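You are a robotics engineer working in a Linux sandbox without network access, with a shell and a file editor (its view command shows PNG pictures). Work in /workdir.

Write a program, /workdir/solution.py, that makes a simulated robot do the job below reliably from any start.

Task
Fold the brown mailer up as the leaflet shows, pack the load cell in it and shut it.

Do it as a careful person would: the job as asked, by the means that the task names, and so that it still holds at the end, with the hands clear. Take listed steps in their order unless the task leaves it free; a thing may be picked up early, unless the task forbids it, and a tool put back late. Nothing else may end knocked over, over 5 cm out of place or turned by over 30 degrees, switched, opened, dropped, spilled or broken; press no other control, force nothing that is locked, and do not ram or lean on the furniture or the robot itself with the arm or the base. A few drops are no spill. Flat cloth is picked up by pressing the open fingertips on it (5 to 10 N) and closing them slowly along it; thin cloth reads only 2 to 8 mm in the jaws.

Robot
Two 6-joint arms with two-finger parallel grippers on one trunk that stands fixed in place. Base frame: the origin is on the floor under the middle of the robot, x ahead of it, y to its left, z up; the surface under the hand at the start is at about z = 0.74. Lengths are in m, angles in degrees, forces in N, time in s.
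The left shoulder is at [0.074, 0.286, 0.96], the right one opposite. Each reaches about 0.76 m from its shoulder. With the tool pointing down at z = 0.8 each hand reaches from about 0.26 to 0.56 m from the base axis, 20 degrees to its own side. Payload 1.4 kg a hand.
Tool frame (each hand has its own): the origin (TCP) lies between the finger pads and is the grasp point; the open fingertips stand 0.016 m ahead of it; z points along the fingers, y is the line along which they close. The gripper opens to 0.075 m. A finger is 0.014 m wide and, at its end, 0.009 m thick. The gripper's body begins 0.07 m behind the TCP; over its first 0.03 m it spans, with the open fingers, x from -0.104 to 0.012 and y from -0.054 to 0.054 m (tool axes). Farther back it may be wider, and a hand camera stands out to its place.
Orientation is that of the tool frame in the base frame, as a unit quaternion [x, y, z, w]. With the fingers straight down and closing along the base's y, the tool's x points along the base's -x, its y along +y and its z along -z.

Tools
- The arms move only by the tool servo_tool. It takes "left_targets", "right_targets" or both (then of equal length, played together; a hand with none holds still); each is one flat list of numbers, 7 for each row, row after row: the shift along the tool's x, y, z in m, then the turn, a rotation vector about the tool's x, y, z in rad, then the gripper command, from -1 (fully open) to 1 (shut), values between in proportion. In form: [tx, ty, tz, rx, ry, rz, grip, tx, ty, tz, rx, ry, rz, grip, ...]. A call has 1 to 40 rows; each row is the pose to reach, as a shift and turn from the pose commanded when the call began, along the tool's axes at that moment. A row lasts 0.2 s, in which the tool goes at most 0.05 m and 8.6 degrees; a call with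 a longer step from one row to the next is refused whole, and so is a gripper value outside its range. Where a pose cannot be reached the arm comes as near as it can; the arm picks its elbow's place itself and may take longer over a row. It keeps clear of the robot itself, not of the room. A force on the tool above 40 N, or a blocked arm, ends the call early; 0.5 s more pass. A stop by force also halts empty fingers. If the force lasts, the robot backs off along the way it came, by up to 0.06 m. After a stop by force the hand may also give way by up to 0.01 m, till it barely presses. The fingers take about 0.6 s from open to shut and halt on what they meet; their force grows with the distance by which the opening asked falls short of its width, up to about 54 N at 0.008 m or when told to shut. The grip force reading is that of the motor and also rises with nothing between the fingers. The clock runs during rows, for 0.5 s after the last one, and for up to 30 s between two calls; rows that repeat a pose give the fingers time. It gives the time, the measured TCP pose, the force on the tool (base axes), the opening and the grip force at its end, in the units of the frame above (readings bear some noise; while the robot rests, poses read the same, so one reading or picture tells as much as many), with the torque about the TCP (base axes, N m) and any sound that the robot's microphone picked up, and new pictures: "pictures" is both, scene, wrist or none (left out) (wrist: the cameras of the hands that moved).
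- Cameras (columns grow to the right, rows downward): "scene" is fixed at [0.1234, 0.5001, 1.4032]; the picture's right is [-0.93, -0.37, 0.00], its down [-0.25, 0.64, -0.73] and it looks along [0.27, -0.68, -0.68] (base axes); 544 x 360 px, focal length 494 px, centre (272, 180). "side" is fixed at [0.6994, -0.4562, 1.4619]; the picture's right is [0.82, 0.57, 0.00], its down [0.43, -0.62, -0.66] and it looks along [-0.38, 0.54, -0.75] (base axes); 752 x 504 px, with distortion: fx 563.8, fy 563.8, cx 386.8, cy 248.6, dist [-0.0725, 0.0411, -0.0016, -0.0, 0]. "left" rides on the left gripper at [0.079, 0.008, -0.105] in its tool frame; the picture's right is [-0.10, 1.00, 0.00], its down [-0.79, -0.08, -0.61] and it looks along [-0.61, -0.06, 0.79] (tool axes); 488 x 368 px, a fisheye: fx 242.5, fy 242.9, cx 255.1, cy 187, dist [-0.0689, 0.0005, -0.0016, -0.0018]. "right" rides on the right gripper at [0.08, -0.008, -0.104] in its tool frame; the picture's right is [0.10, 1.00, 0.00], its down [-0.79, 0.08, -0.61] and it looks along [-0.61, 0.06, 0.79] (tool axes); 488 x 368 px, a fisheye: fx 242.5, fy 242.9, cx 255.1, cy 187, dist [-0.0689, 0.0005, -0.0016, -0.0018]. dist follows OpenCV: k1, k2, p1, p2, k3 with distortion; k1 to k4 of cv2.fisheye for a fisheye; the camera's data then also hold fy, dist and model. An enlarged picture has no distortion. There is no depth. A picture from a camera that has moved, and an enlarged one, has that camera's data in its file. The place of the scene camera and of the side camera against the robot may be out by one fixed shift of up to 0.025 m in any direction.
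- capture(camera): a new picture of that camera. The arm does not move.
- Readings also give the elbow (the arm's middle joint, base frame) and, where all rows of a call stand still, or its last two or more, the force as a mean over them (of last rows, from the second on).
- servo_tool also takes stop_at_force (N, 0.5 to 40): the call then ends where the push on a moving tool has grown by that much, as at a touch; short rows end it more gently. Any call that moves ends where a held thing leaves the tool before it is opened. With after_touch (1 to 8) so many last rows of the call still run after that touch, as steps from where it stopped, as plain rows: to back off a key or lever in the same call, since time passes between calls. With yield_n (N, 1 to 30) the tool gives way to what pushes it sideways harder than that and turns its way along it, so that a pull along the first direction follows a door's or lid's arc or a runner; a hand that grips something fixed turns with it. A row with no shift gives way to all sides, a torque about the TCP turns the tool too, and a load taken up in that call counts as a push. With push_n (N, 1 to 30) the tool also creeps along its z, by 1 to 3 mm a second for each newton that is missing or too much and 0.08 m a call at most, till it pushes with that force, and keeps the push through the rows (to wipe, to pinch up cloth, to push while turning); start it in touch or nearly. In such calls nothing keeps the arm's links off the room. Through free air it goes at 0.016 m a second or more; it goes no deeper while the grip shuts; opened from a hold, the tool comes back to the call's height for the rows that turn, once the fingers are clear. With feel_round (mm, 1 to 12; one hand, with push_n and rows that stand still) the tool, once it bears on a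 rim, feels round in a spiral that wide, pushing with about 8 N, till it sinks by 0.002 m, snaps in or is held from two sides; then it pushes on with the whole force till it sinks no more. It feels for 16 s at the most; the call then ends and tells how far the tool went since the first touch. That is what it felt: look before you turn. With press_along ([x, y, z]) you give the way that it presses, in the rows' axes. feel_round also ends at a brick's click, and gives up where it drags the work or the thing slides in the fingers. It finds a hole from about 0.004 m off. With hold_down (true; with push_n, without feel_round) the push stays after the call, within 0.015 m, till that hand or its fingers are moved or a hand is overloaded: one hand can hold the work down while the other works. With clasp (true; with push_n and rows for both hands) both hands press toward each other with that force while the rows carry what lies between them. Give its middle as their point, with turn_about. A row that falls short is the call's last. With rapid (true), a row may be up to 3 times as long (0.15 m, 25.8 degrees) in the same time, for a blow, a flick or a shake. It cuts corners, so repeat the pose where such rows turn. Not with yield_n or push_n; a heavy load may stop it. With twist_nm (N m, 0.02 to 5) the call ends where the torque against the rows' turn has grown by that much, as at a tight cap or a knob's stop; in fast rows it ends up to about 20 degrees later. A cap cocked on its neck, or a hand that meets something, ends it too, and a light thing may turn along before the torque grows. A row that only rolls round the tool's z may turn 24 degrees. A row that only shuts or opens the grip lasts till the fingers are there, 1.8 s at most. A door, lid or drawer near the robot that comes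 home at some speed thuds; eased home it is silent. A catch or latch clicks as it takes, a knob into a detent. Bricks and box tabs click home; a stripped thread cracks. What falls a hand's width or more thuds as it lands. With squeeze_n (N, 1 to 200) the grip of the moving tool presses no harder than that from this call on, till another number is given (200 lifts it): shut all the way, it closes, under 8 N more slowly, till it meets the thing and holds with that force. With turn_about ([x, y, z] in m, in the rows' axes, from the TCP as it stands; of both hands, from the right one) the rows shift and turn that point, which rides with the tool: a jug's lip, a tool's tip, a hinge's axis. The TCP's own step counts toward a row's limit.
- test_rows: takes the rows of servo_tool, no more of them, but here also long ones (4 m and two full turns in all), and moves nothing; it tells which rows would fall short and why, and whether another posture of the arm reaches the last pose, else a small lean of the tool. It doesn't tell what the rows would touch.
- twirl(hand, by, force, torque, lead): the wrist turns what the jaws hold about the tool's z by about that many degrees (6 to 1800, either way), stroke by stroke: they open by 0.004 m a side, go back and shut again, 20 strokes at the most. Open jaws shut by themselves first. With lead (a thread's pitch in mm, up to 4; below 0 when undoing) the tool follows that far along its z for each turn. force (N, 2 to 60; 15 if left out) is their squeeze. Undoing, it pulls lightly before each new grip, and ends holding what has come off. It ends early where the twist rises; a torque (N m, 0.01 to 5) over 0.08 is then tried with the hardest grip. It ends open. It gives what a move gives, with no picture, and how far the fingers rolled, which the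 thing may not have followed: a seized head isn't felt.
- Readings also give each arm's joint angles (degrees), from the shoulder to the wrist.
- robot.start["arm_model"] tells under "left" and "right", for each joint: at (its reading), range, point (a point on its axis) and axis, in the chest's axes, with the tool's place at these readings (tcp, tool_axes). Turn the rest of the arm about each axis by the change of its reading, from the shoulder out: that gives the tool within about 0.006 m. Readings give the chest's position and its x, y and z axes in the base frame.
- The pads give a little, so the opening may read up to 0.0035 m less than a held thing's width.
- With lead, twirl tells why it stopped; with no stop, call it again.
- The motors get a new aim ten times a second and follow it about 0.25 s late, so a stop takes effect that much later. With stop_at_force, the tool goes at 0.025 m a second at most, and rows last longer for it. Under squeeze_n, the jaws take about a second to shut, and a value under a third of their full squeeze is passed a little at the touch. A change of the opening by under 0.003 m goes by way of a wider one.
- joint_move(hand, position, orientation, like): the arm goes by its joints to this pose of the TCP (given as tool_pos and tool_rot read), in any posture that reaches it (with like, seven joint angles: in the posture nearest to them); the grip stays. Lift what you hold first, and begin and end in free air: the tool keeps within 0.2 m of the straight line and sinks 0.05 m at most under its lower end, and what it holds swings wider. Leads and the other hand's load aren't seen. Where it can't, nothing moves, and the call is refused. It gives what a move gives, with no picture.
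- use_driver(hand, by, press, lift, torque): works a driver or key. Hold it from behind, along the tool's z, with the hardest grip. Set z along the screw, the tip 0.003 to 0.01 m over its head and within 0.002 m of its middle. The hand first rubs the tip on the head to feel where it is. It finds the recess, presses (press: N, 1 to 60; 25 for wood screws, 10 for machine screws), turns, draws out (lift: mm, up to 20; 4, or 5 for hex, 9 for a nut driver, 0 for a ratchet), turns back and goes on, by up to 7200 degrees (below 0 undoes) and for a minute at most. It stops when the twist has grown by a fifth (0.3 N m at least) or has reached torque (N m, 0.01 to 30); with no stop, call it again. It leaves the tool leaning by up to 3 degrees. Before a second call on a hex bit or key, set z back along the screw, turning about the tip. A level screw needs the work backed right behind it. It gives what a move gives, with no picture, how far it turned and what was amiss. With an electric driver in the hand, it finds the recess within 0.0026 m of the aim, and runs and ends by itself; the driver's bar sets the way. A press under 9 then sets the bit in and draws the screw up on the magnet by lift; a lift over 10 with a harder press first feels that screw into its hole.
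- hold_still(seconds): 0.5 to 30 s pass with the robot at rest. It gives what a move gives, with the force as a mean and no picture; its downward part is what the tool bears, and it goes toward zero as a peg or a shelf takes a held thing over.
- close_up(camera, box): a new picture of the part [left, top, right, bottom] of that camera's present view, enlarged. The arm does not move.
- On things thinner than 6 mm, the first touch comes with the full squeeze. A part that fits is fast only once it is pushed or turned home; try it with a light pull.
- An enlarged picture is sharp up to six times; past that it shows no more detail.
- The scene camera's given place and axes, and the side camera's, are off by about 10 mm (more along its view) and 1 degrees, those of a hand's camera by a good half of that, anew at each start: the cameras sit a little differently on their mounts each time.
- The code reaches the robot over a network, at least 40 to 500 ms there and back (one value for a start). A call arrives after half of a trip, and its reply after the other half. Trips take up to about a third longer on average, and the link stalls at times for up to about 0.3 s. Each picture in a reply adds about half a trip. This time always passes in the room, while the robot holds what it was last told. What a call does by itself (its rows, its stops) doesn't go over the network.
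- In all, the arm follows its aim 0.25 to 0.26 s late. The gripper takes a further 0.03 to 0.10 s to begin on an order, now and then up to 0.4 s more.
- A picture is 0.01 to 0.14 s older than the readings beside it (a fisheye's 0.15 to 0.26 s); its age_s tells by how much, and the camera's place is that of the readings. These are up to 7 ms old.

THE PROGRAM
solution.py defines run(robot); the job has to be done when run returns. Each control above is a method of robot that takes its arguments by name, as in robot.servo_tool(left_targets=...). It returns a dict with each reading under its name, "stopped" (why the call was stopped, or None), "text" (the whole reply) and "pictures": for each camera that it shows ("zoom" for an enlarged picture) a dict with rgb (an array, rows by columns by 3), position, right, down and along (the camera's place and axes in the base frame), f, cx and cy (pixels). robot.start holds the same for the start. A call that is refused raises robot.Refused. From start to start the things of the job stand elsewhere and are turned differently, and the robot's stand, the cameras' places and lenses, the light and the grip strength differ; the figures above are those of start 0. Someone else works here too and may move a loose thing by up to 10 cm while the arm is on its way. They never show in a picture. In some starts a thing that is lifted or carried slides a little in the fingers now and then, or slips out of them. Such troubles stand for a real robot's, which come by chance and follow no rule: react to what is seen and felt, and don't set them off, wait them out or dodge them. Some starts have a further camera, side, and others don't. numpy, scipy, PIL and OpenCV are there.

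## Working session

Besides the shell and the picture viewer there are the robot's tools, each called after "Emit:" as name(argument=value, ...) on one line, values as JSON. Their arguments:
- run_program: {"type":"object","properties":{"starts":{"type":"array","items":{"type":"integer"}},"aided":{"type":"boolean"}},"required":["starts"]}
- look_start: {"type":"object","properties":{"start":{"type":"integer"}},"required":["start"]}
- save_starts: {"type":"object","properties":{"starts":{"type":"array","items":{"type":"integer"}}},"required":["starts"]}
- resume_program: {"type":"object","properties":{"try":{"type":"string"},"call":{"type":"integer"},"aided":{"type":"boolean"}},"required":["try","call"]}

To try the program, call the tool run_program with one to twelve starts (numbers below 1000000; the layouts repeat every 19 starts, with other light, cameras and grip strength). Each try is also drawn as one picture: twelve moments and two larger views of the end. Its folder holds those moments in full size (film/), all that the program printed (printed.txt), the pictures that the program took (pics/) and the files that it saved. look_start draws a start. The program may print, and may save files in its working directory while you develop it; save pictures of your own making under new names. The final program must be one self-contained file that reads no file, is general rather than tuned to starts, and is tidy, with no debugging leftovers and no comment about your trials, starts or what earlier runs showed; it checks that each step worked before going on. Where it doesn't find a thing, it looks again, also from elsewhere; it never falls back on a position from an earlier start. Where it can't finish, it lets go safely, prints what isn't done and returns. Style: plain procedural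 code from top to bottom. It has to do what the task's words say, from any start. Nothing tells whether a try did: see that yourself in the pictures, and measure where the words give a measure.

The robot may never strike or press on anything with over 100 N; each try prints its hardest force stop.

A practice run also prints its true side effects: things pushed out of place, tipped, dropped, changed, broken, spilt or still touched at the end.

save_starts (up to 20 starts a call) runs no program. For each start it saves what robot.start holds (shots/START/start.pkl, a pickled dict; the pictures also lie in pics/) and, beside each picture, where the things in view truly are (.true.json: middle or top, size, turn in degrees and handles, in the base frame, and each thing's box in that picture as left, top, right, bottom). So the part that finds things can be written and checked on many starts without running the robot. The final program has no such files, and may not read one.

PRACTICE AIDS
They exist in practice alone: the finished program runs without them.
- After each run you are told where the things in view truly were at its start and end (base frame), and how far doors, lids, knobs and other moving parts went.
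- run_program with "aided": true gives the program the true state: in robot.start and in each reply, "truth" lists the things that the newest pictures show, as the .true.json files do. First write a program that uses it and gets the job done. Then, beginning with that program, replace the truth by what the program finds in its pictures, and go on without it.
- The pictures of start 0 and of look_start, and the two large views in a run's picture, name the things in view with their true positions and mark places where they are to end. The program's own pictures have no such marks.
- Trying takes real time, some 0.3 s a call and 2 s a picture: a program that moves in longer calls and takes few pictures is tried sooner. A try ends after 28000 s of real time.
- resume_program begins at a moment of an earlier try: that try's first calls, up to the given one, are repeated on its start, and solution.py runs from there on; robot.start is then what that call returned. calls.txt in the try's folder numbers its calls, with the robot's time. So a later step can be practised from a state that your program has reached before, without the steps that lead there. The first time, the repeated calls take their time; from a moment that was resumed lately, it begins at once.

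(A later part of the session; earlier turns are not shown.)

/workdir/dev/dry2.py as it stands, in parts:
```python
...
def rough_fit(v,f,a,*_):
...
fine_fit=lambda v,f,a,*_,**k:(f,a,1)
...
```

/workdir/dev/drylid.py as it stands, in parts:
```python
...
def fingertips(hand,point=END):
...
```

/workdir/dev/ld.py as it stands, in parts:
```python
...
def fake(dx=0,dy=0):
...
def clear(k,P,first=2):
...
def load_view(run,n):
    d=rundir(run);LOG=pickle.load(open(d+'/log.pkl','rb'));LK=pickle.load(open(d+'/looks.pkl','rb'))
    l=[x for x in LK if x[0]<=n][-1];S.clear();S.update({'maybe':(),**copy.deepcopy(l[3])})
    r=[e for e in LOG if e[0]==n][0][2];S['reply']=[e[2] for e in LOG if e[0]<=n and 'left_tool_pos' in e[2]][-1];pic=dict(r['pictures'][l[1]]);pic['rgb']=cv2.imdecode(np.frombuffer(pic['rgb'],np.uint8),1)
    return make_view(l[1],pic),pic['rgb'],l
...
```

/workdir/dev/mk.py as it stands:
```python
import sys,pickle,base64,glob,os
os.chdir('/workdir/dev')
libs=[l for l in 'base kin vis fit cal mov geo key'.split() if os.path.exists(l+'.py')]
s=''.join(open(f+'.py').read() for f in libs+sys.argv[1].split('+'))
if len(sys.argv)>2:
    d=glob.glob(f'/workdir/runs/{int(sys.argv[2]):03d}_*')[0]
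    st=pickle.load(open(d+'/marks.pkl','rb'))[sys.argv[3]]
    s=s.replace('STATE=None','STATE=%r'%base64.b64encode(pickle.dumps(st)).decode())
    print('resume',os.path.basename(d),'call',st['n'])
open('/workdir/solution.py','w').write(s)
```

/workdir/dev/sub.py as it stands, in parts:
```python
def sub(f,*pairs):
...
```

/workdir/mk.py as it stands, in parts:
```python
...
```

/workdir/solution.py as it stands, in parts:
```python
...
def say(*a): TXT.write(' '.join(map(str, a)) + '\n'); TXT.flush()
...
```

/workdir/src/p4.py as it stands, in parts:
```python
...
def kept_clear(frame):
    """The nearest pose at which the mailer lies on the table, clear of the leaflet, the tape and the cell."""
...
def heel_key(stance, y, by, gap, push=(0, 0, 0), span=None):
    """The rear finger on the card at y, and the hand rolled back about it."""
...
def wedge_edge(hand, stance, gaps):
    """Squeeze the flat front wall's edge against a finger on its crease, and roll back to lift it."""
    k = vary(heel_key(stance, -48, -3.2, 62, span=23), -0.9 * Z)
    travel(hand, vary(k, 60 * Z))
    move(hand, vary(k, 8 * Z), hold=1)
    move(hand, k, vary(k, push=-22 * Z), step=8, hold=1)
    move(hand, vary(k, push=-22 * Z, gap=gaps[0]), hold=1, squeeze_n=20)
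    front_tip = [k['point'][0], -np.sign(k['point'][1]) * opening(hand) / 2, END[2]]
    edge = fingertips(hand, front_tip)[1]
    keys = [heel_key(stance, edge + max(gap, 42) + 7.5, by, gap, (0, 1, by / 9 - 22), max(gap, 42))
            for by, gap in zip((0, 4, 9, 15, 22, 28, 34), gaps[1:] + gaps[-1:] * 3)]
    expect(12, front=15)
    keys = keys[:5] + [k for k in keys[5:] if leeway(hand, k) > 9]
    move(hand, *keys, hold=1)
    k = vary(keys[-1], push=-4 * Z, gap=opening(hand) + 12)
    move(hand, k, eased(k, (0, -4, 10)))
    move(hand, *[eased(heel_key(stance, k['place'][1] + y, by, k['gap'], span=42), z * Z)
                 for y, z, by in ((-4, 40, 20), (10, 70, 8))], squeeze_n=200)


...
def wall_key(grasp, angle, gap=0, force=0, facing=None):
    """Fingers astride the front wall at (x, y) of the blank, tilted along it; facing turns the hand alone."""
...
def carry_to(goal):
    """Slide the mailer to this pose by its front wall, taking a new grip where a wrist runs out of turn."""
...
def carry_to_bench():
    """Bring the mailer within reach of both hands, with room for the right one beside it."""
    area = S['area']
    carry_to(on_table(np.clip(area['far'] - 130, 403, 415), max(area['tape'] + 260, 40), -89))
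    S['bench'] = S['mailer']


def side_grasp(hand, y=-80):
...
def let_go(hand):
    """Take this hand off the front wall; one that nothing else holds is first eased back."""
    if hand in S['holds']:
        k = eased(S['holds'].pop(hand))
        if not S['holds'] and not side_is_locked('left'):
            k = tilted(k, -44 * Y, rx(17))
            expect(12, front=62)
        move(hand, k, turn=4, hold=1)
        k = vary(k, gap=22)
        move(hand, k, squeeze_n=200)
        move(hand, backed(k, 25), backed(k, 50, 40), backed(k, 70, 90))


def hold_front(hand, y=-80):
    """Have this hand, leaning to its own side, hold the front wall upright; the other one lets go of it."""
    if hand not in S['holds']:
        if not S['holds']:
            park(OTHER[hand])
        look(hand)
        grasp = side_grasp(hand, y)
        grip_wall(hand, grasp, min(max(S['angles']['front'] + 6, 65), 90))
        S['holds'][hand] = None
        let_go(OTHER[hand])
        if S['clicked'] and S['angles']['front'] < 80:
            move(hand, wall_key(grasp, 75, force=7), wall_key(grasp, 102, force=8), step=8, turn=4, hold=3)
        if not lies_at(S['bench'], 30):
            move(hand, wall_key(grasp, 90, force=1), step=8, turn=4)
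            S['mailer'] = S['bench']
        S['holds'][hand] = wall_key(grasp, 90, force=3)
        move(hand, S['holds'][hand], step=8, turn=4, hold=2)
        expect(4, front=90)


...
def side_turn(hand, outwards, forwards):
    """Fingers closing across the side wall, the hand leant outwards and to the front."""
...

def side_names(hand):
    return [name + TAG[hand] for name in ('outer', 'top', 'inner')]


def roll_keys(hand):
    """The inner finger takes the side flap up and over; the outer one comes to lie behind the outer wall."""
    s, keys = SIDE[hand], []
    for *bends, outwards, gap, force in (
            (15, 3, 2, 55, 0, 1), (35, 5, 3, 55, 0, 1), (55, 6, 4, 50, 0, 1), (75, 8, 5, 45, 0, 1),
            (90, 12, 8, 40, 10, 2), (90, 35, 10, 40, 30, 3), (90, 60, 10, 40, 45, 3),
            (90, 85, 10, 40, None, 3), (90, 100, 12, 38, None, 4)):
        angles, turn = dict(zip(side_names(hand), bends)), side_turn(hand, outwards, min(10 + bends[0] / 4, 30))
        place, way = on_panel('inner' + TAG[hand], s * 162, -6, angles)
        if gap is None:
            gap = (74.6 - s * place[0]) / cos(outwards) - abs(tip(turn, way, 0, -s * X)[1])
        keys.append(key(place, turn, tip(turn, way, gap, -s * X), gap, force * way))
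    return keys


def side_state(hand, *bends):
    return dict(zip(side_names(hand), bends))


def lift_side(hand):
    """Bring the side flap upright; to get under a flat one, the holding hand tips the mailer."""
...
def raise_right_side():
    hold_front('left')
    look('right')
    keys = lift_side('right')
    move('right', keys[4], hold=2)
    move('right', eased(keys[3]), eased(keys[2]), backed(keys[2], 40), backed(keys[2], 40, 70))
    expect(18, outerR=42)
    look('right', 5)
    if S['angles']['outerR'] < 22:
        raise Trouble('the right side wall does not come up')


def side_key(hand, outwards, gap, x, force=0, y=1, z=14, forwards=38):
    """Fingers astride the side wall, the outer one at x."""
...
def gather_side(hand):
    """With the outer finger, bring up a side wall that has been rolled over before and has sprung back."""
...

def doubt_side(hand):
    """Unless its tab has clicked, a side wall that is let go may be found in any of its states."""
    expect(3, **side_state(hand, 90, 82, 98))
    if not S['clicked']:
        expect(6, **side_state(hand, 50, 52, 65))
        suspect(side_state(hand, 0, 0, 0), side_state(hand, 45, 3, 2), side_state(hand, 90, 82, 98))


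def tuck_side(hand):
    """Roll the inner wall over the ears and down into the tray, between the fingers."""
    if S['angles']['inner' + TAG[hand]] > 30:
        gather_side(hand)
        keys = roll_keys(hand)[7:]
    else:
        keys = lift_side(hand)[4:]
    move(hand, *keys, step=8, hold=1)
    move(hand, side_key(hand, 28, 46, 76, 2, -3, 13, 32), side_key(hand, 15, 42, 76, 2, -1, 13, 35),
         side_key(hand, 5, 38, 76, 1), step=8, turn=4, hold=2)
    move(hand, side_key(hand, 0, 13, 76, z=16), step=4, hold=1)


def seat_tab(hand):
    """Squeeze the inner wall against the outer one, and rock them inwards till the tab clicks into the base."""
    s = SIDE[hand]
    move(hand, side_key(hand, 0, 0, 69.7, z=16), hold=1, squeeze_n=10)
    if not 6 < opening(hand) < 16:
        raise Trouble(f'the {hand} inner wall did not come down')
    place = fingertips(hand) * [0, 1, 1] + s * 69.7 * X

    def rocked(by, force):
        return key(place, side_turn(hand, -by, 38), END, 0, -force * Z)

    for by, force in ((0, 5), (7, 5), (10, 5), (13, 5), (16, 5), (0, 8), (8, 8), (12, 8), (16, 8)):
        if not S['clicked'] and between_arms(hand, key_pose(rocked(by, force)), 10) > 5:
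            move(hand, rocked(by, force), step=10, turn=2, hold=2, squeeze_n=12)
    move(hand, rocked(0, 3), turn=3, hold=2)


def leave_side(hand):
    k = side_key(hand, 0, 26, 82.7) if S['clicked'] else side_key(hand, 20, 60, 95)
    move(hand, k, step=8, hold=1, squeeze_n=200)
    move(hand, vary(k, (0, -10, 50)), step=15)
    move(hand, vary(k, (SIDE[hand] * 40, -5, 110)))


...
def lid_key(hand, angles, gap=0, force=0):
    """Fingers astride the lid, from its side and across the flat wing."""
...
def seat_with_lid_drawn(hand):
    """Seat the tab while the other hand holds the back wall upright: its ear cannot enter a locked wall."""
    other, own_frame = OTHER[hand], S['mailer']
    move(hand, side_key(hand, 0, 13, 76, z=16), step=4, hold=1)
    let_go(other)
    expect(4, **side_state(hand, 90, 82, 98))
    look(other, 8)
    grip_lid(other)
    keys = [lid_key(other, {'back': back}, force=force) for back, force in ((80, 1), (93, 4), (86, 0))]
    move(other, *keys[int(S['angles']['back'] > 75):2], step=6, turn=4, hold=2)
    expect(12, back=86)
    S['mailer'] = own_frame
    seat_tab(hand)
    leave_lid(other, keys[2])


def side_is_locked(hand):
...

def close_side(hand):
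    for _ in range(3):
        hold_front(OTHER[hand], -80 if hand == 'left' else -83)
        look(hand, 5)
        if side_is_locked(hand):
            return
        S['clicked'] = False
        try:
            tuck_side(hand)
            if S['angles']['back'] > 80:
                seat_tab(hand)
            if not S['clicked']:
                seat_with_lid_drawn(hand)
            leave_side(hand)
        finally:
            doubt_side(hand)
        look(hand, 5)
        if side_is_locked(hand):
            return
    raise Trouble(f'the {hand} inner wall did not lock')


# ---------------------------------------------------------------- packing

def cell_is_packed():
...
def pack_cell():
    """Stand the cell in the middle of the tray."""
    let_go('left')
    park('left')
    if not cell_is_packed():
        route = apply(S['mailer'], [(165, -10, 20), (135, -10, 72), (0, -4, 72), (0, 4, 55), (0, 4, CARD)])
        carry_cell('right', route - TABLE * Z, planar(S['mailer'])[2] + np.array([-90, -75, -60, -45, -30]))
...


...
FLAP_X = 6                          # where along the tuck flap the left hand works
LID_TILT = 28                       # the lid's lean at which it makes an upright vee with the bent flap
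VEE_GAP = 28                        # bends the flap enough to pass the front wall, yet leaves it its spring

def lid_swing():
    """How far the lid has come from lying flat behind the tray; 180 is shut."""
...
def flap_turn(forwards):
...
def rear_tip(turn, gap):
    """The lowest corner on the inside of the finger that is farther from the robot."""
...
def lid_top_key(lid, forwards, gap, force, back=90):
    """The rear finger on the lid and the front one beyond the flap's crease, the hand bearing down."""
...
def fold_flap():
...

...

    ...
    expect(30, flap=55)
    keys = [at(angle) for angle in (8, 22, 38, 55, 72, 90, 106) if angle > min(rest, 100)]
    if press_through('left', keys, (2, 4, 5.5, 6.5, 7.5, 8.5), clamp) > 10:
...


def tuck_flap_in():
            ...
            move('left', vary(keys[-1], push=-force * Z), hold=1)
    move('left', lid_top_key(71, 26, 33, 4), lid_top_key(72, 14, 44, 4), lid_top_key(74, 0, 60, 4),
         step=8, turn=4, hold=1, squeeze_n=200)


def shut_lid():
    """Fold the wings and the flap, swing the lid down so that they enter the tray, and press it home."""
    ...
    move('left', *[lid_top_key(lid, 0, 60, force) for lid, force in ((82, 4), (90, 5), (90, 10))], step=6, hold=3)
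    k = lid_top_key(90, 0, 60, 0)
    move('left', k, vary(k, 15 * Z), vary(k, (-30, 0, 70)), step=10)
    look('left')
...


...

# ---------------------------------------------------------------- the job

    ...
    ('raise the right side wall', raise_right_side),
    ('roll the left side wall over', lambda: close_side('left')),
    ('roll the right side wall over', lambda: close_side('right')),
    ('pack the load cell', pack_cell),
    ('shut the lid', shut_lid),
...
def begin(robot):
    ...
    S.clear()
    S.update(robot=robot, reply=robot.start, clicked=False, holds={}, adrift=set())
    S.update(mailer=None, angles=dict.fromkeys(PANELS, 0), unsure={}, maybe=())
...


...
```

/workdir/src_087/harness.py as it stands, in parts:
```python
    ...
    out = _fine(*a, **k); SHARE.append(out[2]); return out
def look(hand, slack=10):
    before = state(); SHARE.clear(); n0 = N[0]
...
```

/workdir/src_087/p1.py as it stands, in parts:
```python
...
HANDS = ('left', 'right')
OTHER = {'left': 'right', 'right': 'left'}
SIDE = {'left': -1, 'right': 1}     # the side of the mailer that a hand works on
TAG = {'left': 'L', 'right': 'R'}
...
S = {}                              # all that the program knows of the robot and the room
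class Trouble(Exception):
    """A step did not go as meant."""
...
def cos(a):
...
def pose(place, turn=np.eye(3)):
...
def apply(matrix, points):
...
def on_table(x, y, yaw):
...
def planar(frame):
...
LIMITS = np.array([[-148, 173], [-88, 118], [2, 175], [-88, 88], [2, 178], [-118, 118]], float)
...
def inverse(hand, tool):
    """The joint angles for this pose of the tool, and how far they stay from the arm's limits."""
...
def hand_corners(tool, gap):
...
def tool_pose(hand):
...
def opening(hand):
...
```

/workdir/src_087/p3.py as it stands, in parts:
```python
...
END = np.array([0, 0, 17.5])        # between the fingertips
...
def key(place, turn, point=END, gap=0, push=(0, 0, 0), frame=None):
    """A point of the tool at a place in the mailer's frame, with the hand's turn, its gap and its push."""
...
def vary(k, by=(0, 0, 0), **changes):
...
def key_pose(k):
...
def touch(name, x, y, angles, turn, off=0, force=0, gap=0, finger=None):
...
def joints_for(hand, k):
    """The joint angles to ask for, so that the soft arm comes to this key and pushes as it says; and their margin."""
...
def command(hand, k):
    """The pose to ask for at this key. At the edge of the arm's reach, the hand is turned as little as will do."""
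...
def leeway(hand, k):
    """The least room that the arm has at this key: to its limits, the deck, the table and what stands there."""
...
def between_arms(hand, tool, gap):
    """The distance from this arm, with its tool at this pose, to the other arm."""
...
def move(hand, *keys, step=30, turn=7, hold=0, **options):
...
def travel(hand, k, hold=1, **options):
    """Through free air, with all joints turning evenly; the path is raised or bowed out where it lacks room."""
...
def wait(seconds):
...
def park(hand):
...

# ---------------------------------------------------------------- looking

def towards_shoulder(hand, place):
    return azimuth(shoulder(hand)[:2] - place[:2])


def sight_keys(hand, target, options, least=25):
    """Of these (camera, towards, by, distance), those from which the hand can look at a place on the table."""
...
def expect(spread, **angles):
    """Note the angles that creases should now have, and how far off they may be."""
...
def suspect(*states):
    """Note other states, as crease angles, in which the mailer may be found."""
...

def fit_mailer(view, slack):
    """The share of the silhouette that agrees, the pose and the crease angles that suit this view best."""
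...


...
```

```bash
cd /workdir; cp -r src src_088; cat dev/sub.py; cat dev/x_lid.py; cat > /tmp/e.py <<'E'
exec(open('dev/sub.py').read())
sub('p3',
(('def fit_mailer(view, slack):','def look(hand, slack=10):'),'''def side_state(hand, bends):
    return dict(zip([name + TAG[hand] for name in ('outer', 'top', 'inner')], bends))


def fit_mailer(view, slack):
    """The share of the silhouette that agrees, the pose and the crease angles that suit this view best."""
    loose = ('front', 'back', 'lid', 'flap', 'outerL', 'outerR', 'wingL', 'wingR')
    sides = [side_state(hand, bends) for hand in S['unheard'] for bends in SIDE_STATES]
    fits = []
    for state in ({}, *S['maybe'], *sides):
        spreads = {**{name: 5 for name in loose if S['angles'][name]}, **S['unsure'], **dict.fromkeys(state, 7)}
        score, frame, angles = rough_fit(view, S['mailer'], {**S['angles'], **state}, spreads, slack)
        frame, angles, share = fine_fit(view, frame, angles, list(spreads))
        fits.append((score + 10000 * share - 150 * bool(state), share, on_table(*planar(frame)), angles))
    return max(fits, key=lambda fit: fit[0])[1:]


'''),
('''# ---------------------------------------------------------------- looking

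''','''# ---------------------------------------------------------------- looking

LOCKED, SPRUNG = (90, 80, 100), (50, 52, 65)        # a side wall's outer, top and inner crease
SIDE_STATES = (LOCKED, SPRUNG, (52, 50, 2), (45, 3, 2), (0, 0, 0))


'''))
sub('p4',
('''    k = vary(heel_key(stance, -48, -3.2, 62, span=23), -0.9 * Z)''','''    k = vary(heel_key(stance, -48, -3.2 if abs(stance[2]) < 20 else -4.6, 62, span=23), -0.9 * Z)'''),
('''    expect(12, front=15)
''','''    expect(12, front=15)
    suspect({'front': 0})
'''),
('''        if S['clicked'] and S['angles']['front'] < 80:''','''        if side_is_locked(hand) and S['angles']['front'] < 80:'''),
('''        if not S['holds'] and not side_is_locked('left'):''','''        if not S['holds'] and not any(map(side_is_locked, HANDS)):'''),
('''def side_names(hand):
    return [name + TAG[hand] for name in ('outer', 'top', 'inner')]


''',''),
('''def side_state(hand, *bends):
    return dict(zip(side_names(hand), bends))


''',''),
('''(90, 12, 8, 40, 10, 2), (90, 35, 10, 40, 30, 3), (90, 60, 10, 40, 45, 3),''','''(90, 12, 8, 40, 20, 2), (90, 35, 10, 40, 48, 3), (90, 60, 10, 40, 58, 3),'''),
('dict(zip(side_names(hand), bends)), side_turn','side_state(hand, bends), side_turn'),
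('''        raise Trouble('the right side wall does not come up')
''','''        raise Trouble('the right side wall does not come up')
    x, y, yaw = planar(S['bench'])
    S['bench'] = on_table(x, min(y, max(S['area']['tape'] + 210, 150)), yaw)        # the raised wall needs less room
'''),
(('def doubt_side(hand):','def seat_tab(hand):'),'''def tuck_side(hand):
    """Roll the inner wall over the ears and down into the tray, between the fingers."""
    if S['angles']['inner' + TAG[hand]] > 30:
        gather_side(hand)
        keys = [side_key(hand, outwards, gap, 76, 2, y, 13, forwards) for outwards, gap, y, forwards in
                ((45, 62, 10, 30), (45, 44, 8, 30), (34, 36, 4, 32), (23, 28, 2, 35), (10, 22, 1, 38))]
    else:
        move(hand, *lift_side(hand)[4:], step=8, hold=1)
        keys = [side_key(hand, 28, 46, 76, 2, -3, 13, 32), side_key(hand, 15, 42, 76, 2, -1, 13, 35),
                side_key(hand, 5, 38, 76, 1)]
    move(hand, *keys, step=6, turn=4, hold=2)
    move(hand, side_key(hand, 0, 13, 76, z=16), step=4, hold=1)


'''),
(('    def rocked(by, force):','def leave_side(hand):'),'''    def rocked(by, force, forwards):
        return key(place, side_turn(hand, -by, forwards), END, 0, -force * Z)

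    forwards = max((38, 44), key=lambda forwards: min(leeway(hand, rocked(12, 5, forwards)), 6))
    for force, leans in ((5, (0, 7, 10, 13, 16, 19, 22)), (8, (0, 8, 13, 18, 23))):
        for k in [rocked(by, force, forwards) for by in leans]:
            if not S['clicked'] and leeway(hand, k) > -12 and between_arms(hand, key_pose(k), 10) > 5:
                move(hand, k, step=10, turn=2, hold=2, squeeze_n=12)
    move(hand, rocked(0, 3, 38), turn=3, hold=2)


'''),
('''    expect(4, **side_state(hand, 90, 82, 98))
    look(other, 8)''','''    expect(4, **side_state(hand, LOCKED))
    look(other, 8)'''),
(('def close_side(hand):','# ---------------------------------------------------------------- packing'),'''def open_side():
    return next((hand for hand in HANDS if not side_is_locked(hand)), None)


def close_side(hand):
    """Roll a side wall over and seat its tab; if that is not heard to click, every later look checks the wall."""
    S['clicked'] = False
    S['unheard'].discard(hand)
    try:
        tuck_side(hand)
        if S['angles']['back'] > 80:
            seat_tab(hand)
        if not S['clicked']:
            seat_with_lid_drawn(hand)
        leave_side(hand)
    finally:
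        expect(4, **side_state(hand, LOCKED if S['clicked'] else SPRUNG))
        if not S['clicked']:
            S['unheard'].add(hand)
    look(hand, 5)


def close_sides():
    """Lock the left side wall, then the right one, and either again if it is found sprung open."""
    for _ in range(8):
        hand = open_side()
        if hand:
            hold_front(OTHER[hand], -83 if side_is_locked(OTHER[hand]) else -80)
            look(hand, 5)
            if hand == open_side():
                close_side(hand)
        if not open_side():
            for hand in HANDS:
                let_go(hand)
            park('left')
            look('right')
        if not open_side():
            S['unheard'].clear()
            return
    raise Trouble(f'the {open_side()} inner wall does not lock')


'''),
('''    let_go('left')
    park('left')
    if not cell_is_packed():''','''    if not cell_is_packed():'''),
('VEE_GAP = 28 ','VEE_GAP = 31 '),
('''(8, 22, 38, 55, 72, 90, 106) if angle > min(rest, 100)]''','''(8, 22, 38, 55, 72, 88, 101) if angle > min(rest, 95)]'''),
('lid_top_key(71, 26, 33, 4), lid_top_key(72, 14, 44, 4)','lid_top_key(71, 26, 36, 4), lid_top_key(72, 14, 46, 4)'),
('''def shut_lid():''','''def astride_key(spot, slack, push=(0, 0, 0)):
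    """The rear finger on the shut lid at (x, y, lean), the other one so far before the upright front wall."""
    x, y, forwards = spot
    turn, gap = flap_turn(forwards), (y + 45.4) / cos(forwards) + slack
    return key((x, y, 48.5), turn, rear_tip(turn, gap), gap, push)


def draw_front_in(spot):
    """With one finger holding the lid down, draw the front wall upright with the other; then let go."""
    move('left', astride_key(spot, 23, -8 * Z), step=8, turn=4, hold=1)
    for slack in (8, 2, -2, -6):
        move('left', astride_key(spot, slack, (0, 2, -8)), hold=1, squeeze_n=14)
    wait(5)
    move('left', astride_key(spot, 18, -6 * Z), hold=1, squeeze_n=200)
    k = astride_key(spot, 18)
    move('left', k, vary(k, 20 * Z), vary(k, (-30, 0, 75)), step=10)
    expect(8, front=86)
    look('left')


def shut_lid():'''),
(('''    k = lid_top_key(90, 0, 60, 0)
''','# ---------------------------------------------------------------- the job'),'''    draw_front_in((FLAP_X, -15, 26))
    if lid_swing() < 172:
        raise Trouble('the lid does not stay shut')


def square_front():
    """Where the front wall still leans out, draw it in again beside its notch; the lid has to stay shut."""
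    look('left')
    for _ in range(2):
        if S['angles']['front'] < 84 and lid_swing() > 172:
            k = astride_key((-28, 2, 12), 23)
            travel('left', vary(k, 70 * Z))
            move('left', vary(k, 25 * Z), hold=1)
            move('left', k, step=8)
            suspect({'lid': 50, 'flap': 60})
            draw_front_in((-28, 2, 12))
    if lid_swing() < 172:
        shut_lid()


'''),
('''    ('roll the left side wall over', lambda: close_side('left')),
    ('roll the right side wall over', lambda: close_side('right')),
''','''    ('roll the side walls over', close_sides),
'''),
('clicked=False, holds={}, adrift=set())','clicked=False, unheard=set(), holds={}, adrift=set())'))
E
python3 /tmp/e.py; grep -n "HANDS =" src/p1.py; cat dev/dry2.py
```

```text
def sub(f,*pairs):
    f='/workdir/src/'+f+'.py';s=open(f).read()
    for a,b in pairs:
        if isinstance(a,tuple): i=s.index(a[0]);a=s[i:s.index(a[1],i)]
        assert s.count(a)==1,(s.count(a),a)
        s=s.replace(a,b)
    open(f,'w').write(s)


LAYS={0:(294,-34),1:(427,62),2:(384,-75),3:(433,135),4:(444,128),5:(508,215),6:(283,232),7:(331,88),8:(351,118),9:(247,26),10:(400,43),11:(316,95),12:(390,60),13:(402,144),14:(245,207),15:(331,99),16:(356,103),17:(491,187),18:(419,126)}
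_tuck, _run, VAR = tuck_flap_in, run, {}
def tuck_flap_in():
    if VAR.get('miss'):
        VAR['miss'] = False; say('   (forced miss)')
        expect(8, front=82, back=90); expect(14, lid=92, flap=86); suspect({'lid': 50, 'flap': 50})
        move('left', lid_top_key(30, 0, 70, 3), hold=2, squeeze_n=200)
        move('left', *[lid_top_key(l, 0, 75, 4) for l in (45, 60, 74)], step=8)
        return
    _tuck()
def run(robot):
    t = [t for t in robot.start['truth'] if t['name'] == 'brown mailer'][0]
    lay = min(LAYS, key=lambda i: norm(np.array(LAYS[i]) - np.array(t['centre'][:2]) * 1000))
    VAR['miss'] = lay in MISS
    say('layout', lay, VAR)
    _run(robot)
MISS = (1, 7, 12)
16:HANDS = ('left', 'right')
import sys,time,traceback
for f in 'p1 p2 p3 p4'.split(): exec(compile(open(f'/workdir/src/{f}.py').read(),f,'exec'))
np.set_printoptions(suppress=True,linewidth=200,precision=0)
L={0:(294,-34,-102,368,-214,0,0),1:(427,62,29,379,-207,100,50),2:(384,-75,-61,345,-251,50,0),3:(433,135,-142,408,-113,50,100),4:(444,128,168,586,2,100,100),5:(508,215,-124,585,-58,150,200),6:(283,232,-118,393,-57,0,150),7:(331,88,-96,330,-127,0,150),8:(351,118,-61,596,8,100,100),9:(247,26,-53,415,-170,0,0),10:(400,43,-73,547,-141,50,100),11:(316,95,161,406,-132,0,50),12:(390,60,-1,379,-176,100,50),13:(402,144,158,577,-107,100,150),14:(245,207,-67,437,-1,0,200),15:(331,99,-65,564,11,50,150),16:(356,103,-56,463,-94,50,100),17:(491,187,132,590,-86,100,200),18:(419,126,-120,665,-32,150,150)}
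FAR={0:616,1:616,2:648,3:620,4:748,5:764,6:572,7:596,8:660,9:556,10:656,11:564,12:644,13:692,14:532,15:644,16:564,17:668,18:756}
def arm_balls(h,T):
    q=inverse(h,T)[0];R=rz(SIDE[h]*q[0]);p=shoulder(h)+R@[20,0,0];P=[]
    for a,link in zip(q[1:4],LINKS): R=R@ry(a);p=p+R@link;P.append(p)
    return np.array([*np.linspace(P[0],P[1],7),P[2]+R@[-65,0,0],P[2]+R@[-50,0,-45]])
def dense(T,gap):
    c=hand_corners(T,gap);return ((c[:,:,None]+c[:,None])/2)[:,np.triu_indices(8)[0],np.triu_indices(8)[1]].reshape(-1,3)
class Fake:
    class Refused(Exception): pass
    def __init__(s,lay):
        s.T={h:pose([280,-SIDE[h]*200,970],lean(180,0,0)) for h in HANDS};s.g={h:75 for h in HANDS};s.lay=lay;s.worst={};s.n=0;s.rows=0
    def r(s):
        r={'stopped':None,'clock':0,'pictures':{h:None for h in HANDS}}
        for h in HANDS:
            r[h+'_tool_pos']=s.T[h][:3,3]/1000;r[h+'_tool_rot']=Rotation.from_matrix(s.T[h][:3,:3]).as_quat();r[h+'_opening']=s.g[h]/1000
            if s.g[h]<.1:
                st=s.stack();r[h+'_opening']=(52 if 'carry_cell' in st else 9 if 'seat_tab' in st else 5 if 'fold_wing' in st else 2)/1000
        if 'seat_tab' in s.stack(): r['heard']='click'
        return r
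    def stack(s): return [f.name for f in traceback.extract_stack() if f.filename in('p3','p4') and f.name not in('play','move','move_both','attempt','<lambda>')]
    def rec(s,n,v,h):
        if v<s.worst.get(n,(1e9,))[0]: s.worst[n]=(v,h[0]+':'+'/'.join(s.stack()[-3:])+':'+str([f.lineno for f in traceback.extract_stack() if f.filename=='p4'][-1:]))
    def servo_tool(s,**k):
        rows={h:np.reshape(k[h+'_targets'],(-1,7)) for h in HANDS if h+'_targets' in k};A=dict(s.T);dx,dy=s.lay[5:];s.n+=1
        for i in range(len(list(rows.values())[0])):
            s.rows+=1
            for h,R in rows.items():
                T=A[h]@pose(R[i,:3]*1000,spin(np.degrees(R[i,3:6])));D=inv(s.T[h])@T
                assert norm(D[:3,3])<49.9 and norm(spin_of(D[:3,:3]))<8.55,(D,s.stack())
                same=np.allclose(T,s.T[h]);s.T[h]=T;s.g[h]=37.5*(1-R[i,6])
                if same: continue
                P=dense(T,s.g[h]);B=arm_balls(h,T);o=OTHER[h];OB=arm_balls(o,s.T[o])
                s.rec('reach',inverse(h,T)[1],h)
                s.rec('deck',min(box_distance(P,*DECK),box_distance(B,*DECK)-42),h)
                neck=np.array([[385+dx,-477+dy,822],[415+dx,-337+dy,748]]),np.array([[30,30,83],[24,24,8]])
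                s.rec('neck',min(box_distance(P,*neck),box_distance(B,*neck)-42),h)
                s.rec('leaflet',(S['area']['far']+.3*(P[:,2]-740)-P[:,0]).min(),h)
                s.rec('hands',min(box_distance(apply(inv(s.T[o]),P),*hand_boxes(s.g[o])),box_distance(apply(inv(T),dense(s.T[o],s.g[o])),*hand_boxes(s.g[h])),box_distance(apply(inv(s.T[o]),B),*hand_boxes(75))-42,box_distance(apply(inv(T),OB),*hand_boxes(75))-42,norm(B[:,None]-OB,axis=2).min()-84),h)
                st=s.stack()
                if 'carry_cell' not in st and 'cell' in S: s.rec('cell',box_distance(P,np.array([[*S['cell'],758]]),np.array([[26,26,18]])) if 'shut_lid' not in st and 'square_front' not in st else 99,h)
                if (st[-1]=='travel' or st[-1]=='carry_cell' and T[2,3]>790) and S['mailer'] is not None:
                    C=place_points(placed_panels(S['mailer'],S['angles']),COARSE_RIM[0],COARSE_RIM[2]);s.rec('card',box_distance(apply(inv(T),C),*hand_boxes(s.g[h])),h)
        return s.r()
    def capture(s,**k): return s.r()
    def hold_still(s,**k): return s.r()
    def joint_move(s,hand,position,orientation): s.T[hand]=pose(np.array(position)*1000,Rotation.from_quat(orientation).as_matrix());return s.r()
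make_view=lambda h,p:{'hand':h}
def rough_fit(v,f,a,*_):
    a=dict(a)
    if 30<a['front']<40: a['front']=36
    if a['back']==85: a['back']=92
    return a['outerL']+a['outerR'],f,a
fine_fit=lambda v,f,a,*_,**k:(f,a,1)
find_disc=lambda *a:(S['cell'],1)
find_blank=lambda v:(S['mailer'],1)
camera_pose=lambda v:np.eye(4)
solve_calibration=lambda s:(S['mailer'],S['offsets'],S['mounts'],0)
find_work_area=lambda v:S['area']
NOTES=[]
_ft=fingertips
def fingertips(hand,point=END):
    f=sys._getframe(1)
    return f.f_locals['k']['place'] if f.f_code.co_name in('press_through','steer_lid') else _ft(hand,point)
def spy(name,f):
    g=globals()[name]
    def w(*a,**k):
        out=g(*a,**k);NOTES.append(f(a,out));return out
    globals()[name]=w
spy('slide_within_reach',lambda a,o:f"slide{planar(S['mailer'])}");spy('wedge_edge',lambda a,o:f'wedge{a[0][0]}{a[1]}');spy('lever_wall',lambda a,o:'lev');spy('carry_cell',lambda a,o:'cell')
spy('grip_wall',lambda a,o:f'grip{a[0][0]}{a[1][2]}/{a[2]:.0f}' if abs(a[1][2])!=48 else '')
_cmd=command;NUD={}
def command(hand,k):
    T=_cmd(hand,k);a=norm(spin_of(T[:3,:3].T@forward(hand,joints_for(hand,k)[0])[:3,:3])) if joints_for(hand,k)[1]<=2 else 0
    if a>3:
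        f=[f for f in traceback.extract_stack() if f.filename=='p4'][-1];n=f'{hand[0]}:{f.name}:{f.lineno}';NUD[n]=max(NUD.get(n,0),round(a))
    return T
def dry(i,lay):
    NUD.clear()
    R=Fake(lay);x,y,yaw,cx,cy,dx,dy=lay;S.clear();NOTES.clear();t0=time.time()
    S.update(robot=R,reply=R.r(),mailer=on_table(x,y,yaw),angles=dict.fromkeys(PANELS,0),unsure={},maybe=(),clicked=False,holds={},adrift=set(),aim=dict(R.T),gap=dict(R.g),offsets={h:np.zeros(6) for h in HANDS},cell=np.array([cx,cy]),area=dict(near=160+dx,far=FAR.get(i,max(560+dx,x+230*max(-sin(yaw),0)+40)),left=222+dy,tape=-250+dy))
    S['mounts']={h:pose([79,0,-105]) for h in HANDS}
    for name,step in STEPS:
        try: step()
        except Trouble as e: NOTES.append(f'\n   FAIL {name}: {e} '+'/'.join(f'{f.name}:{f.lineno}' for f in traceback.extract_tb(e.__traceback__)[1:]));break
    print(i,planar(S['mailer']),R.n,'calls',R.rows,'rows','%.0fs'%(time.time()-t0),*[n for n in NOTES if n])
    print('    ',*[f'{n}={v:.0f}({w})' for n,(v,w) in R.worst.items() if v<(2 if n=='reach' else 12)],*[f'{n}~{a}' for n,a in NUD.items()],flush=True)
if __name__=='__main__':
    for i in [int(a) for a in sys.argv[1:]] or L: dry(i,L[i])
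```

```bash
cd /workdir; sed -i "s/clicked=False,holds={}/clicked=False,unheard=set(),holds={}/" dev/dry2.py; sed -i "s/S.update({'maybe':(),/S.update({'maybe':(),'unheard':set(),/" dev/ld.py; cat > dev/x_side.py <<'E'


LAYS={0:(294,-34),1:(427,62),2:(384,-75),3:(433,135),4:(444,128),5:(508,215),6:(283,232),7:(331,88),8:(351,118),9:(247,26),10:(400,43),11:(316,95),12:(390,60),13:(402,144),14:(245,207),15:(331,99),16:(356,103),17:(491,187),18:(419,126)}
_seat, _drawn, _run, VAR = seat_tab, seat_with_lid_drawn, run, {}
def seat_tab(hand):
    if VAR.get('miss') != hand: _seat(hand)
def seat_with_lid_drawn(hand):
    if VAR.get('miss') == hand:
        VAR['miss'] = None; say('   (forced miss)'); return
    _drawn(hand)
def run(robot):
    t = [t for t in robot.start['truth'] if t['name'] == 'brown mailer'][0]
    lay = min(LAYS, key=lambda i: norm(np.array(LAYS[i]) - np.array(t['centre'][:2]) * 1000))
    VAR['miss'] = {0: 'left', 13: 'left', 6: 'right', 11: 'right'}.get(lay)
    say('layout', lay, VAR)
    _run(robot)
E
cat > /tmp/t7.py <<'E'
exec(open('/workdir/dev/ld.py').read())
for dy,x in ((0,415),(0,450),(200,415),(200,450)):
    fake(0,dy);S['mailer']=on_table(x,min(S['mailer'][1,3],max(S['area']['tape']+210,150)),-89)
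    S['angles'].update(front=90,back=85,outerR=43)
    out=[]
    for h in HANDS:
        ks=roll_keys(h)[2:]+[side_key(h, o, g, 76, 2, y, 13, f) for o, g, y, f in ((45, 62, 10, 30), (45, 44, 8, 30), (34, 36, 4, 32), (23, 28, 2, 35), (10, 22, 1, 38))]
        out+=[h,[round(leeway(h,k)) for k in ks]]
        out+=[[[round(leeway(h,key((SIDE[h]*69.7,0,16), side_turn(h, -by, f), END, 0, -5 * Z))) for by in (7,13,19,22)] for f in (38,44)]]
    k = touch('innerR', 162, -6, S['angles'], roll_keys('right')[1]['turn'], 14)
    out+=[round(leeway('right',q)) for q in (k,vary(k,(40,0,10)),vary(k,(40,0,90)))]
    out+=['astr',[round(leeway('left',astride_key((6,-15,26),s,-8*Z))) for s in (23,-6)]]
    print(planar(S['mailer']),*out)
E
python3 /tmp/t7.py; (python3 dev/dry2.py 17 > /tmp/a.txt & python3 dev/dry2.py 14 >/tmp/b.txt; wait); cat /tmp/a.txt /tmp/b.txt
```

```text
[415.  40. -89.] left [54, 51, 55, 56, 54, 52, 46, 38, 37, 41, 36, 38] [[33, 35, 38, 36], [30, 27, 23, 21]] right [62, 58, 60, 61, 59, 52, 46, 38, 37, 43, 40, 41] [[38, 39, 38, 36], [30, 27, 23, 21]] 46 56 84 astr [34, 48]
[450.  40. -89.] left [79, 86, 89, 82, 67, 52, 46, 38, 37, 43, 44, 43] [[46, 43, 38, 36], [30, 27, 23, 21]] right [79, 93, 95, 82, 67, 52, 46, 38, 37, 43, 44, 43] [[46, 43, 38, 36], [30, 27, 23, 21]] 46 56 98 astr [66, 79]
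[415. 160. -89.] left [54, 51, 54, 57, 56, 52, 46, 38, 37, 42, 35, 36] [[29, 31, 35, 36], [30, 27, 23, 21]] right [62, 58, 60, 61, 58, 52, 46, 38, 37, 43, 42, 43] [[43, 43, 36, -21], [30, 27, 23, 21]] 41 20 77 astr [31, 46]
[450. 160. -89.] left [79, 86, 89, 82, 67, 52, 46, 38, 37, 43, 44, 43] [[46, 43, 38, 36], [30, 27, 23, 21]] right [79, 93, 94, 82, 67, 52, 46, 38, 37, 43, 44, 43] [[46, 43, -32, -95], [30, 27, 23, -33]] 41 20 77 astr [66, 79]
17 [415. 160. -89.] 309 calls 2197 rows 44s wedgel(15, 0, -15) lev lev gripl0/94 gripr-25/64 gripr0/62 gripl0/94 cell
     deck=11(r:raise_back_wall/carry_to:[309]) neck=10(r:raise_back_wall/crease_back_wall/get_under_lid:[371]) card=4(r:pack_cell/carry_cell:[74]) l:fold_ear:446~8
14 [403. 160. -89.] 329 calls 2337 rows 122s cell slide[313. 209. -67.] slide[290. 210. -67.] slide[317. 206. -67.] wedgel(45, 180, 28) lev lev gripl0/94 gripr0/62 gripl0/84 cell
     deck=-2(l:raise_back_wall/crease_back_wall/get_under_lid:[369]) neck=-7(r:shut_lid/leave_wing:[764]) leaflet=9(r:fold_ears/fold_ear:[447]) cell=-18(r:close_sides/close_side/seat_with_lid_drawn:[626]) card=4(r:pack_cell/carry_cell:[74])
```

```bash
cd /workdir; sed -n 622,628p src/p4.py; cat > /tmp/t7.py <<'E'
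exec(open('/workdir/dev/ld.py').read())
for y in (195,215,238):
  for x in (400,415,430,445):
    fake(0,200);S['mailer']=on_table(x,y,-89);out=[]
    for f in (38,44,50,56):
        ks=[key((69.7,0,16), side_turn('right', -by, f), END, 0, -5 * Z) for by in range(0,20)]
        ok=[i for i,k in enumerate(ks) if joints_for('right',k)[1]>2]
        out.append(f"f{f}:{max(ok,default=-1)}({min(leeway('right',k) for k in ks[:1]):.0f},{leeway('right',ks[max(max(ok,default=0)-4,0)]):.0f})")
    print(x,y,*out)
k=key((69.7,0,16), side_turn('right', -6, 44), END, 0, -5 * Z);print(inverse('right',key_pose(k)),LIMITS.T)
E
python3 /tmp/t7.py
```

```text
    expect(4, **side_state(hand, LOCKED))
    look(other, 8)
    grip_lid(other)
    keys = [lid_key(other, {'back': back}, force=force) for back, force in ((80, 1), (93, 4), (86, 0))]
    move(other, *keys[int(S['angles']['back'] > 75):2], step=6, turn=4, hold=2)
    expect(12, back=86)
    S['mailer'] = own_frame
400 195 f38:14(33,32) f44:17(33,27) f50:19(16,10) f56:19(-0,-5)
415 195 f38:13(44,43) f44:15(33,28) f50:18(16,11) f56:19(-0,-5)
430 195 f38:11(49,46) f44:14(33,29) f50:17(16,11) f56:19(-0,-5)
445 195 f38:10(49,46) f44:13(33,29) f50:16(16,12) f56:18(-0,-5)
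400 215 f38:10(33,32) f44:13(33,29) f50:15(16,12) f56:16(-1,-4)
415 215 f38:9(44,43) f44:11(33,30) f50:14(16,13) f56:16(-0,-4)
430 215 f38:7(49,48) f44:10(33,30) f50:13(16,13) f56:15(-0,-4)
445 215 f38:5(49,48) f44:9(33,31) f50:12(16,14) f56:14(-0,-3)
400 238 f38:5(33,33) f44:8(33,31) f50:10(16,14) f56:12(-1,-2)
415 238 f38:4(44,44) f44:7(33,32) f50:9(16,15) f56:11(-0,-2)
430 238 f38:2(49,49) f44:5(33,32) f50:8(16,15) f56:11(-0,-2)
445 238 f38:0(21,21) f44:4(33,33) f50:7(16,15) f56:10(-0,-2)
(array([ 59.,  87.,  14.,  58., 130.,  53.]), np.float64(-9.17951123072671)) [[-148.  -88.    2.  -88.    2. -118.]
 [ 173.  118.  175.   88.  178.  118.]]
```

```bash
cd /workdir; sed -n '/^def hand_boxes/,/^def arm_points/p' src/p1.py; cat > /tmp/t7.py <<'E'
exec(open('/workdir/dev/ld.py').read())
fake(0,200)
for y in (160,188,210):
  S['mailer']=on_table(403,y,-89)
  for back,force in ((66,0),(80,1),(93,4),(86,0)):
    k=lid_key('right',{'back':back},force=force)
    for T in key_pose(k),command('right',k):
        c=hand_corners(T,0).reshape(-1,3);print(c[c[:,2].argmin()],end=' ')
    print(y,back,round(leeway('right',k)),joints_for('right',k)[0])
E
python3 /tmp/t7.py
```

```text
def hand_boxes(gap):
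    """The hand as boxes in the tool's frame (middles and half sizes): fingers, body, wrist and camera."""
    slices = ((-7, 4, 17, 7.5), (-20, -8, 4, 8.5), (-34, -20, -8, 11), (-52, -32, -20, 15),
              (-78, -44, -32, 20), (-104, -64, -44, 23))
    boxes = [(x, 8, *sorted([s * gap / 2, s * (gap / 2 + thick)]), z0, z1)
             for x, z0, z1, thick in slices for s in (-1, 1)]
    boxes += [(-104, 12, -54, 54, -86, -64), (-98, -14, -29, 29, -112, -86), (-73, -15, -29, 29, -240, -112),
              (-15, 80, -12, 12, -122, -110), (72, 104, -22, 22, -131, -99)]
    boxes = np.reshape(boxes, (-1, 3, 2))
    return boxes.mean(2), np.ptp(boxes, axis=2) / 2


def arm_points(hand, tool):
[479. -24. 751.] [479. -24. 751.] 160 66 16 [29. 62. 73. -9. 25. -8.]
[475. -24. 757.] [471. -27. 752.] 160 80 22 [ 31.  54.  89. -20.  31. -18.]
[427. -25. 760.] [452. -40. 740.] 160 93 25 [ 33.  49. 103. -28.  38. -26.]
[474. -24. 760.] [474. -24. 760.] 160 86 25 [ 32.  51.  95. -26.  34. -21.]
[479.   4. 751.] [479.   4. 751.] 188 66 16 [ 31.  65.  67. -10.  27.  -5.]
[475.   4. 757.] [471.   1. 752.] 188 80 22 [ 34.  57.  84. -20.  34. -15.]
[427.   3. 760.] [452. -13. 738.] 188 93 25 [ 36.  52.  98. -28.  40. -24.]
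[474.   4. 760.] [474.   4. 760.] 188 86 25 [ 35.  53.  90. -26.  36. -19.]
[479.  26. 751.] [479.  26. 751.] 210 66 16 [33. 68. 62. -9. 29. -3.]
[475.  26. 757.] [471.  22. 751.] 210 80 22 [ 36.  59.  80. -19.  35. -13.]
[427.  25. 760.] [452.   8. 737.] 210 93 25 [ 38.  54.  94. -26.  42. -22.]
[474.  26. 760.] [474.  26. 760.] 210 86 25 [ 37.  56.  86. -25.  38. -17.]
```

```bash
cd /workdir; cat > /tmp/e.py <<'E'
exec(open('dev/sub.py').read())
sub('p4',
('''    x, y, yaw = planar(S['bench'])
    S['bench'] = on_table(x, min(y, max(S['area']['tape'] + 210, 150)), yaw)        # the raised wall needs less room
''',''),
('''    area = S['area']
    carry_to(on_table(np.clip(area['far'] - 130, 403, 415), max(area['tape'] + 260, 40), -89))
    S['bench'] = S['mailer']
''','''    area = S['area']
    y = max(area['tape'] + np.interp(area['tape'], [-70, -50], [260, 248]), 40)
    S['bench'] = on_table(np.clip(min(area['far'] - 130, 605 - y), 403, 415), y, -89)
    carry_to(S['bench'])
'''),
('''            move(hand, wall_key(grasp, 90, force=1), step=8, turn=4)
            S['mailer'] = S['bench']
''','''            k = wall_key(grasp, 90, force=1)
            move(hand, k, vary(k, frame=S['bench']), step=8, turn=4, hold=2)
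            S['mailer'] = S['bench']
            S['mailer'] = S['bench'] @ pose((fingertips(hand) - k['place']) * [1, 1, 0])
'''),
(('def seat_tab(hand):','def leave_side(hand):'),'''def seat_tab(hand):
    """Squeeze the inner wall against the outer one, and rock them inwards till the tab clicks into the base."""
    forwards = max((38, 43, 48), key=lambda by: min(leeway(hand, side_key(hand, -12, 0, 69.7, 5, forwards=by)), 6))
    move(hand, side_key(hand, 0, 0, 69.7, 0, forwards / 2 - 18, 16, forwards), turn=4, hold=1, squeeze_n=10)
    if not 6 < opening(hand) < 16:
        raise Trouble(f'the {hand} inner wall did not come down')
    _, y, z = fingertips(hand)
    for force, leans in ((5, (0, 7, 10, 13, 16, 19, 22)), (8, (0, 8, 13, 18, 23))):
        for k in [side_key(hand, -by, 0, 69.7, force, y, z, forwards) for by in leans]:
            if not S['clicked'] and leeway(hand, k) > -12 and between_arms(hand, key_pose(k), 10) > 5:
                move(hand, k, step=10, turn=2, hold=2, squeeze_n=12)
    move(hand, side_key(hand, 0, 0, 69.7, 3, y, z, forwards), turn=3, hold=2)


'''))
E
python3 /tmp/e.py; sed -n '/^def hold_front/,/^# ---/p' src/p4.py; grep -h -A1 "== 6 fold" runs/08[78]*/out.txt | grep -c look; grep -h -B1 "== 6 fold" runs/08[78]*/out.txt | grep look | cut -c1-40 | tr '\n' ' '
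```

```text
def hold_front(hand, y=-80):
    """Have this hand, leaning to its own side, hold the front wall upright; the other one lets go of it."""
    if hand not in S['holds']:
        if not S['holds']:
            park(OTHER[hand])
        look(hand)
        grasp = side_grasp(hand, y)
        grip_wall(hand, grasp, min(max(S['angles']['front'] + 6, 65), 90))
        S['holds'][hand] = None
        let_go(OTHER[hand])
        if side_is_locked(hand) and S['angles']['front'] < 80:
            move(hand, wall_key(grasp, 75, force=7), wall_key(grasp, 102, force=8), step=8, turn=4, hold=3)
        if not lies_at(S['bench'], 30):
            k = wall_key(grasp, 90, force=1)
            move(hand, k, vary(k, frame=S['bench']), step=8, turn=4, hold=2)
            S['mailer'] = S['bench']
            S['mailer'] = S['bench'] @ pose((fingertips(hand) - k['place']) * [1, 1, 0])
        S['holds'][hand] = wall_key(grasp, 90, force=3)
        move(hand, S['holds'][hand], step=8, turn=4, hold=2)
        expect(4, front=90)


# ---------------------------------------------------------------- the back wall
20
  202 look l [419  43 -89] [-1.6 -1.9 -0   165 look l [422  76 -89] [3.2 4.2 1.4]   154 look l [418 111 -89] [ 8.3 -9.3 -1   154 look l [422  81 -89] [-0.8  5.4  0   156 look l [419 181 -89] [-0.7  7.6  1   173 look l [418 104 -89] [ 11.2 -16.1    166 look l [421 211 -89] [-1.9 -3.2 -0   162 look l [416 169 -89] [10.2 -6.5  0   164 look l [418 184 -90] [ 6.5 11.3  1   176 look l [417  40 -89] [14.2  0.6 -0   148 look l [411 229 -89] [-4.8  3.4  0   154 look l [426  75 -89] [3.8 2.5 0.5]   173 look l [418  42 -89] [ 8.7 -7.3 -1   187 look l [419 101 -89] [  9.2 -16.8    167 look l [422 143 -89] [ 0.4 17.9  2   153 look l [417 218 -89] [-2.2 -2.3 -0   178 look l [426 185 -89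] [ 6.9 13.4  1   154 look l [420 124 -89] [-6.5  0.3  0   163 look l [420  41 -89] [13.7  0.3 -0   189 look l [419 111 -89] [ 8.2 -8.7 -2   165 look l [420  80 -89] [-0.9  5.3  0 
```

```bash
cd /workdir; cat > /tmp/e.py <<'E'
exec(open('dev/sub.py').read())
sub('p4',
('''    S['bench'] = on_table(np.clip(min(area['far'] - 130, 605 - y), 403, 415), y, -89)''','''    S['bench'] = kept_clear(on_table(np.clip(min(area['far'] - 130, 605 - y), 403, 415), y, -89))'''),
('''            S['mailer'] = S['bench']
            S['mailer'] = S['bench'] @ pose((fingertips(hand) - k['place']) * [1, 1, 0])
''','''            short = apply(inv(S['bench']) @ tool_pose(hand), END) - k['place']
            S['mailer'] = S['bench'] @ pose(short * [1, 1, 0])
'''))
E
python3 /tmp/e.py; (python3 dev/dry2.py 17 > /tmp/a.txt & python3 dev/dry2.py 5 >/tmp/b.txt; wait); cat /tmp/a.txt /tmp/b.txt; python3 mk.py trace=tuck_side,gather_side,tuck_flap_in,draw_front_in,fold_flap budget=300 extra=dev/x_side.py
```

```text
17 [407. 198. -89.] 308 calls 2201 rows 49s wedgel(15, 0, -15) lev lev gripl0/94 gripr-25/64 gripr0/62 gripl0/94 cell
     deck=9(l:carry_to_bench/carry_to:[309]) neck=10(r:raise_back_wall/crease_back_wall/get_under_lid:[374]) card=1(r:pack_cell/carry_cell:[74]) l:fold_ear:449~6 l:lift_side:495~4 l:fold_wing:735~6 l:leave_wing:761~6
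5 [407. 198. -89.] 297 calls 2161 rows 47s wedgel(15, 180, 15) lev lev gripl0/58 gripr0/61 gripl0/93 cell
     deck=7(l:carry_to_bench/carry_to:[309]) neck=9(r:set_cell_aside/park/travel:[95]) card=1(r:pack_cell/carry_cell:[74]) l:fold_ear:449~6 l:lift_side:495~4 l:fold_wing:735~6 l:leave_wing:761~6
```

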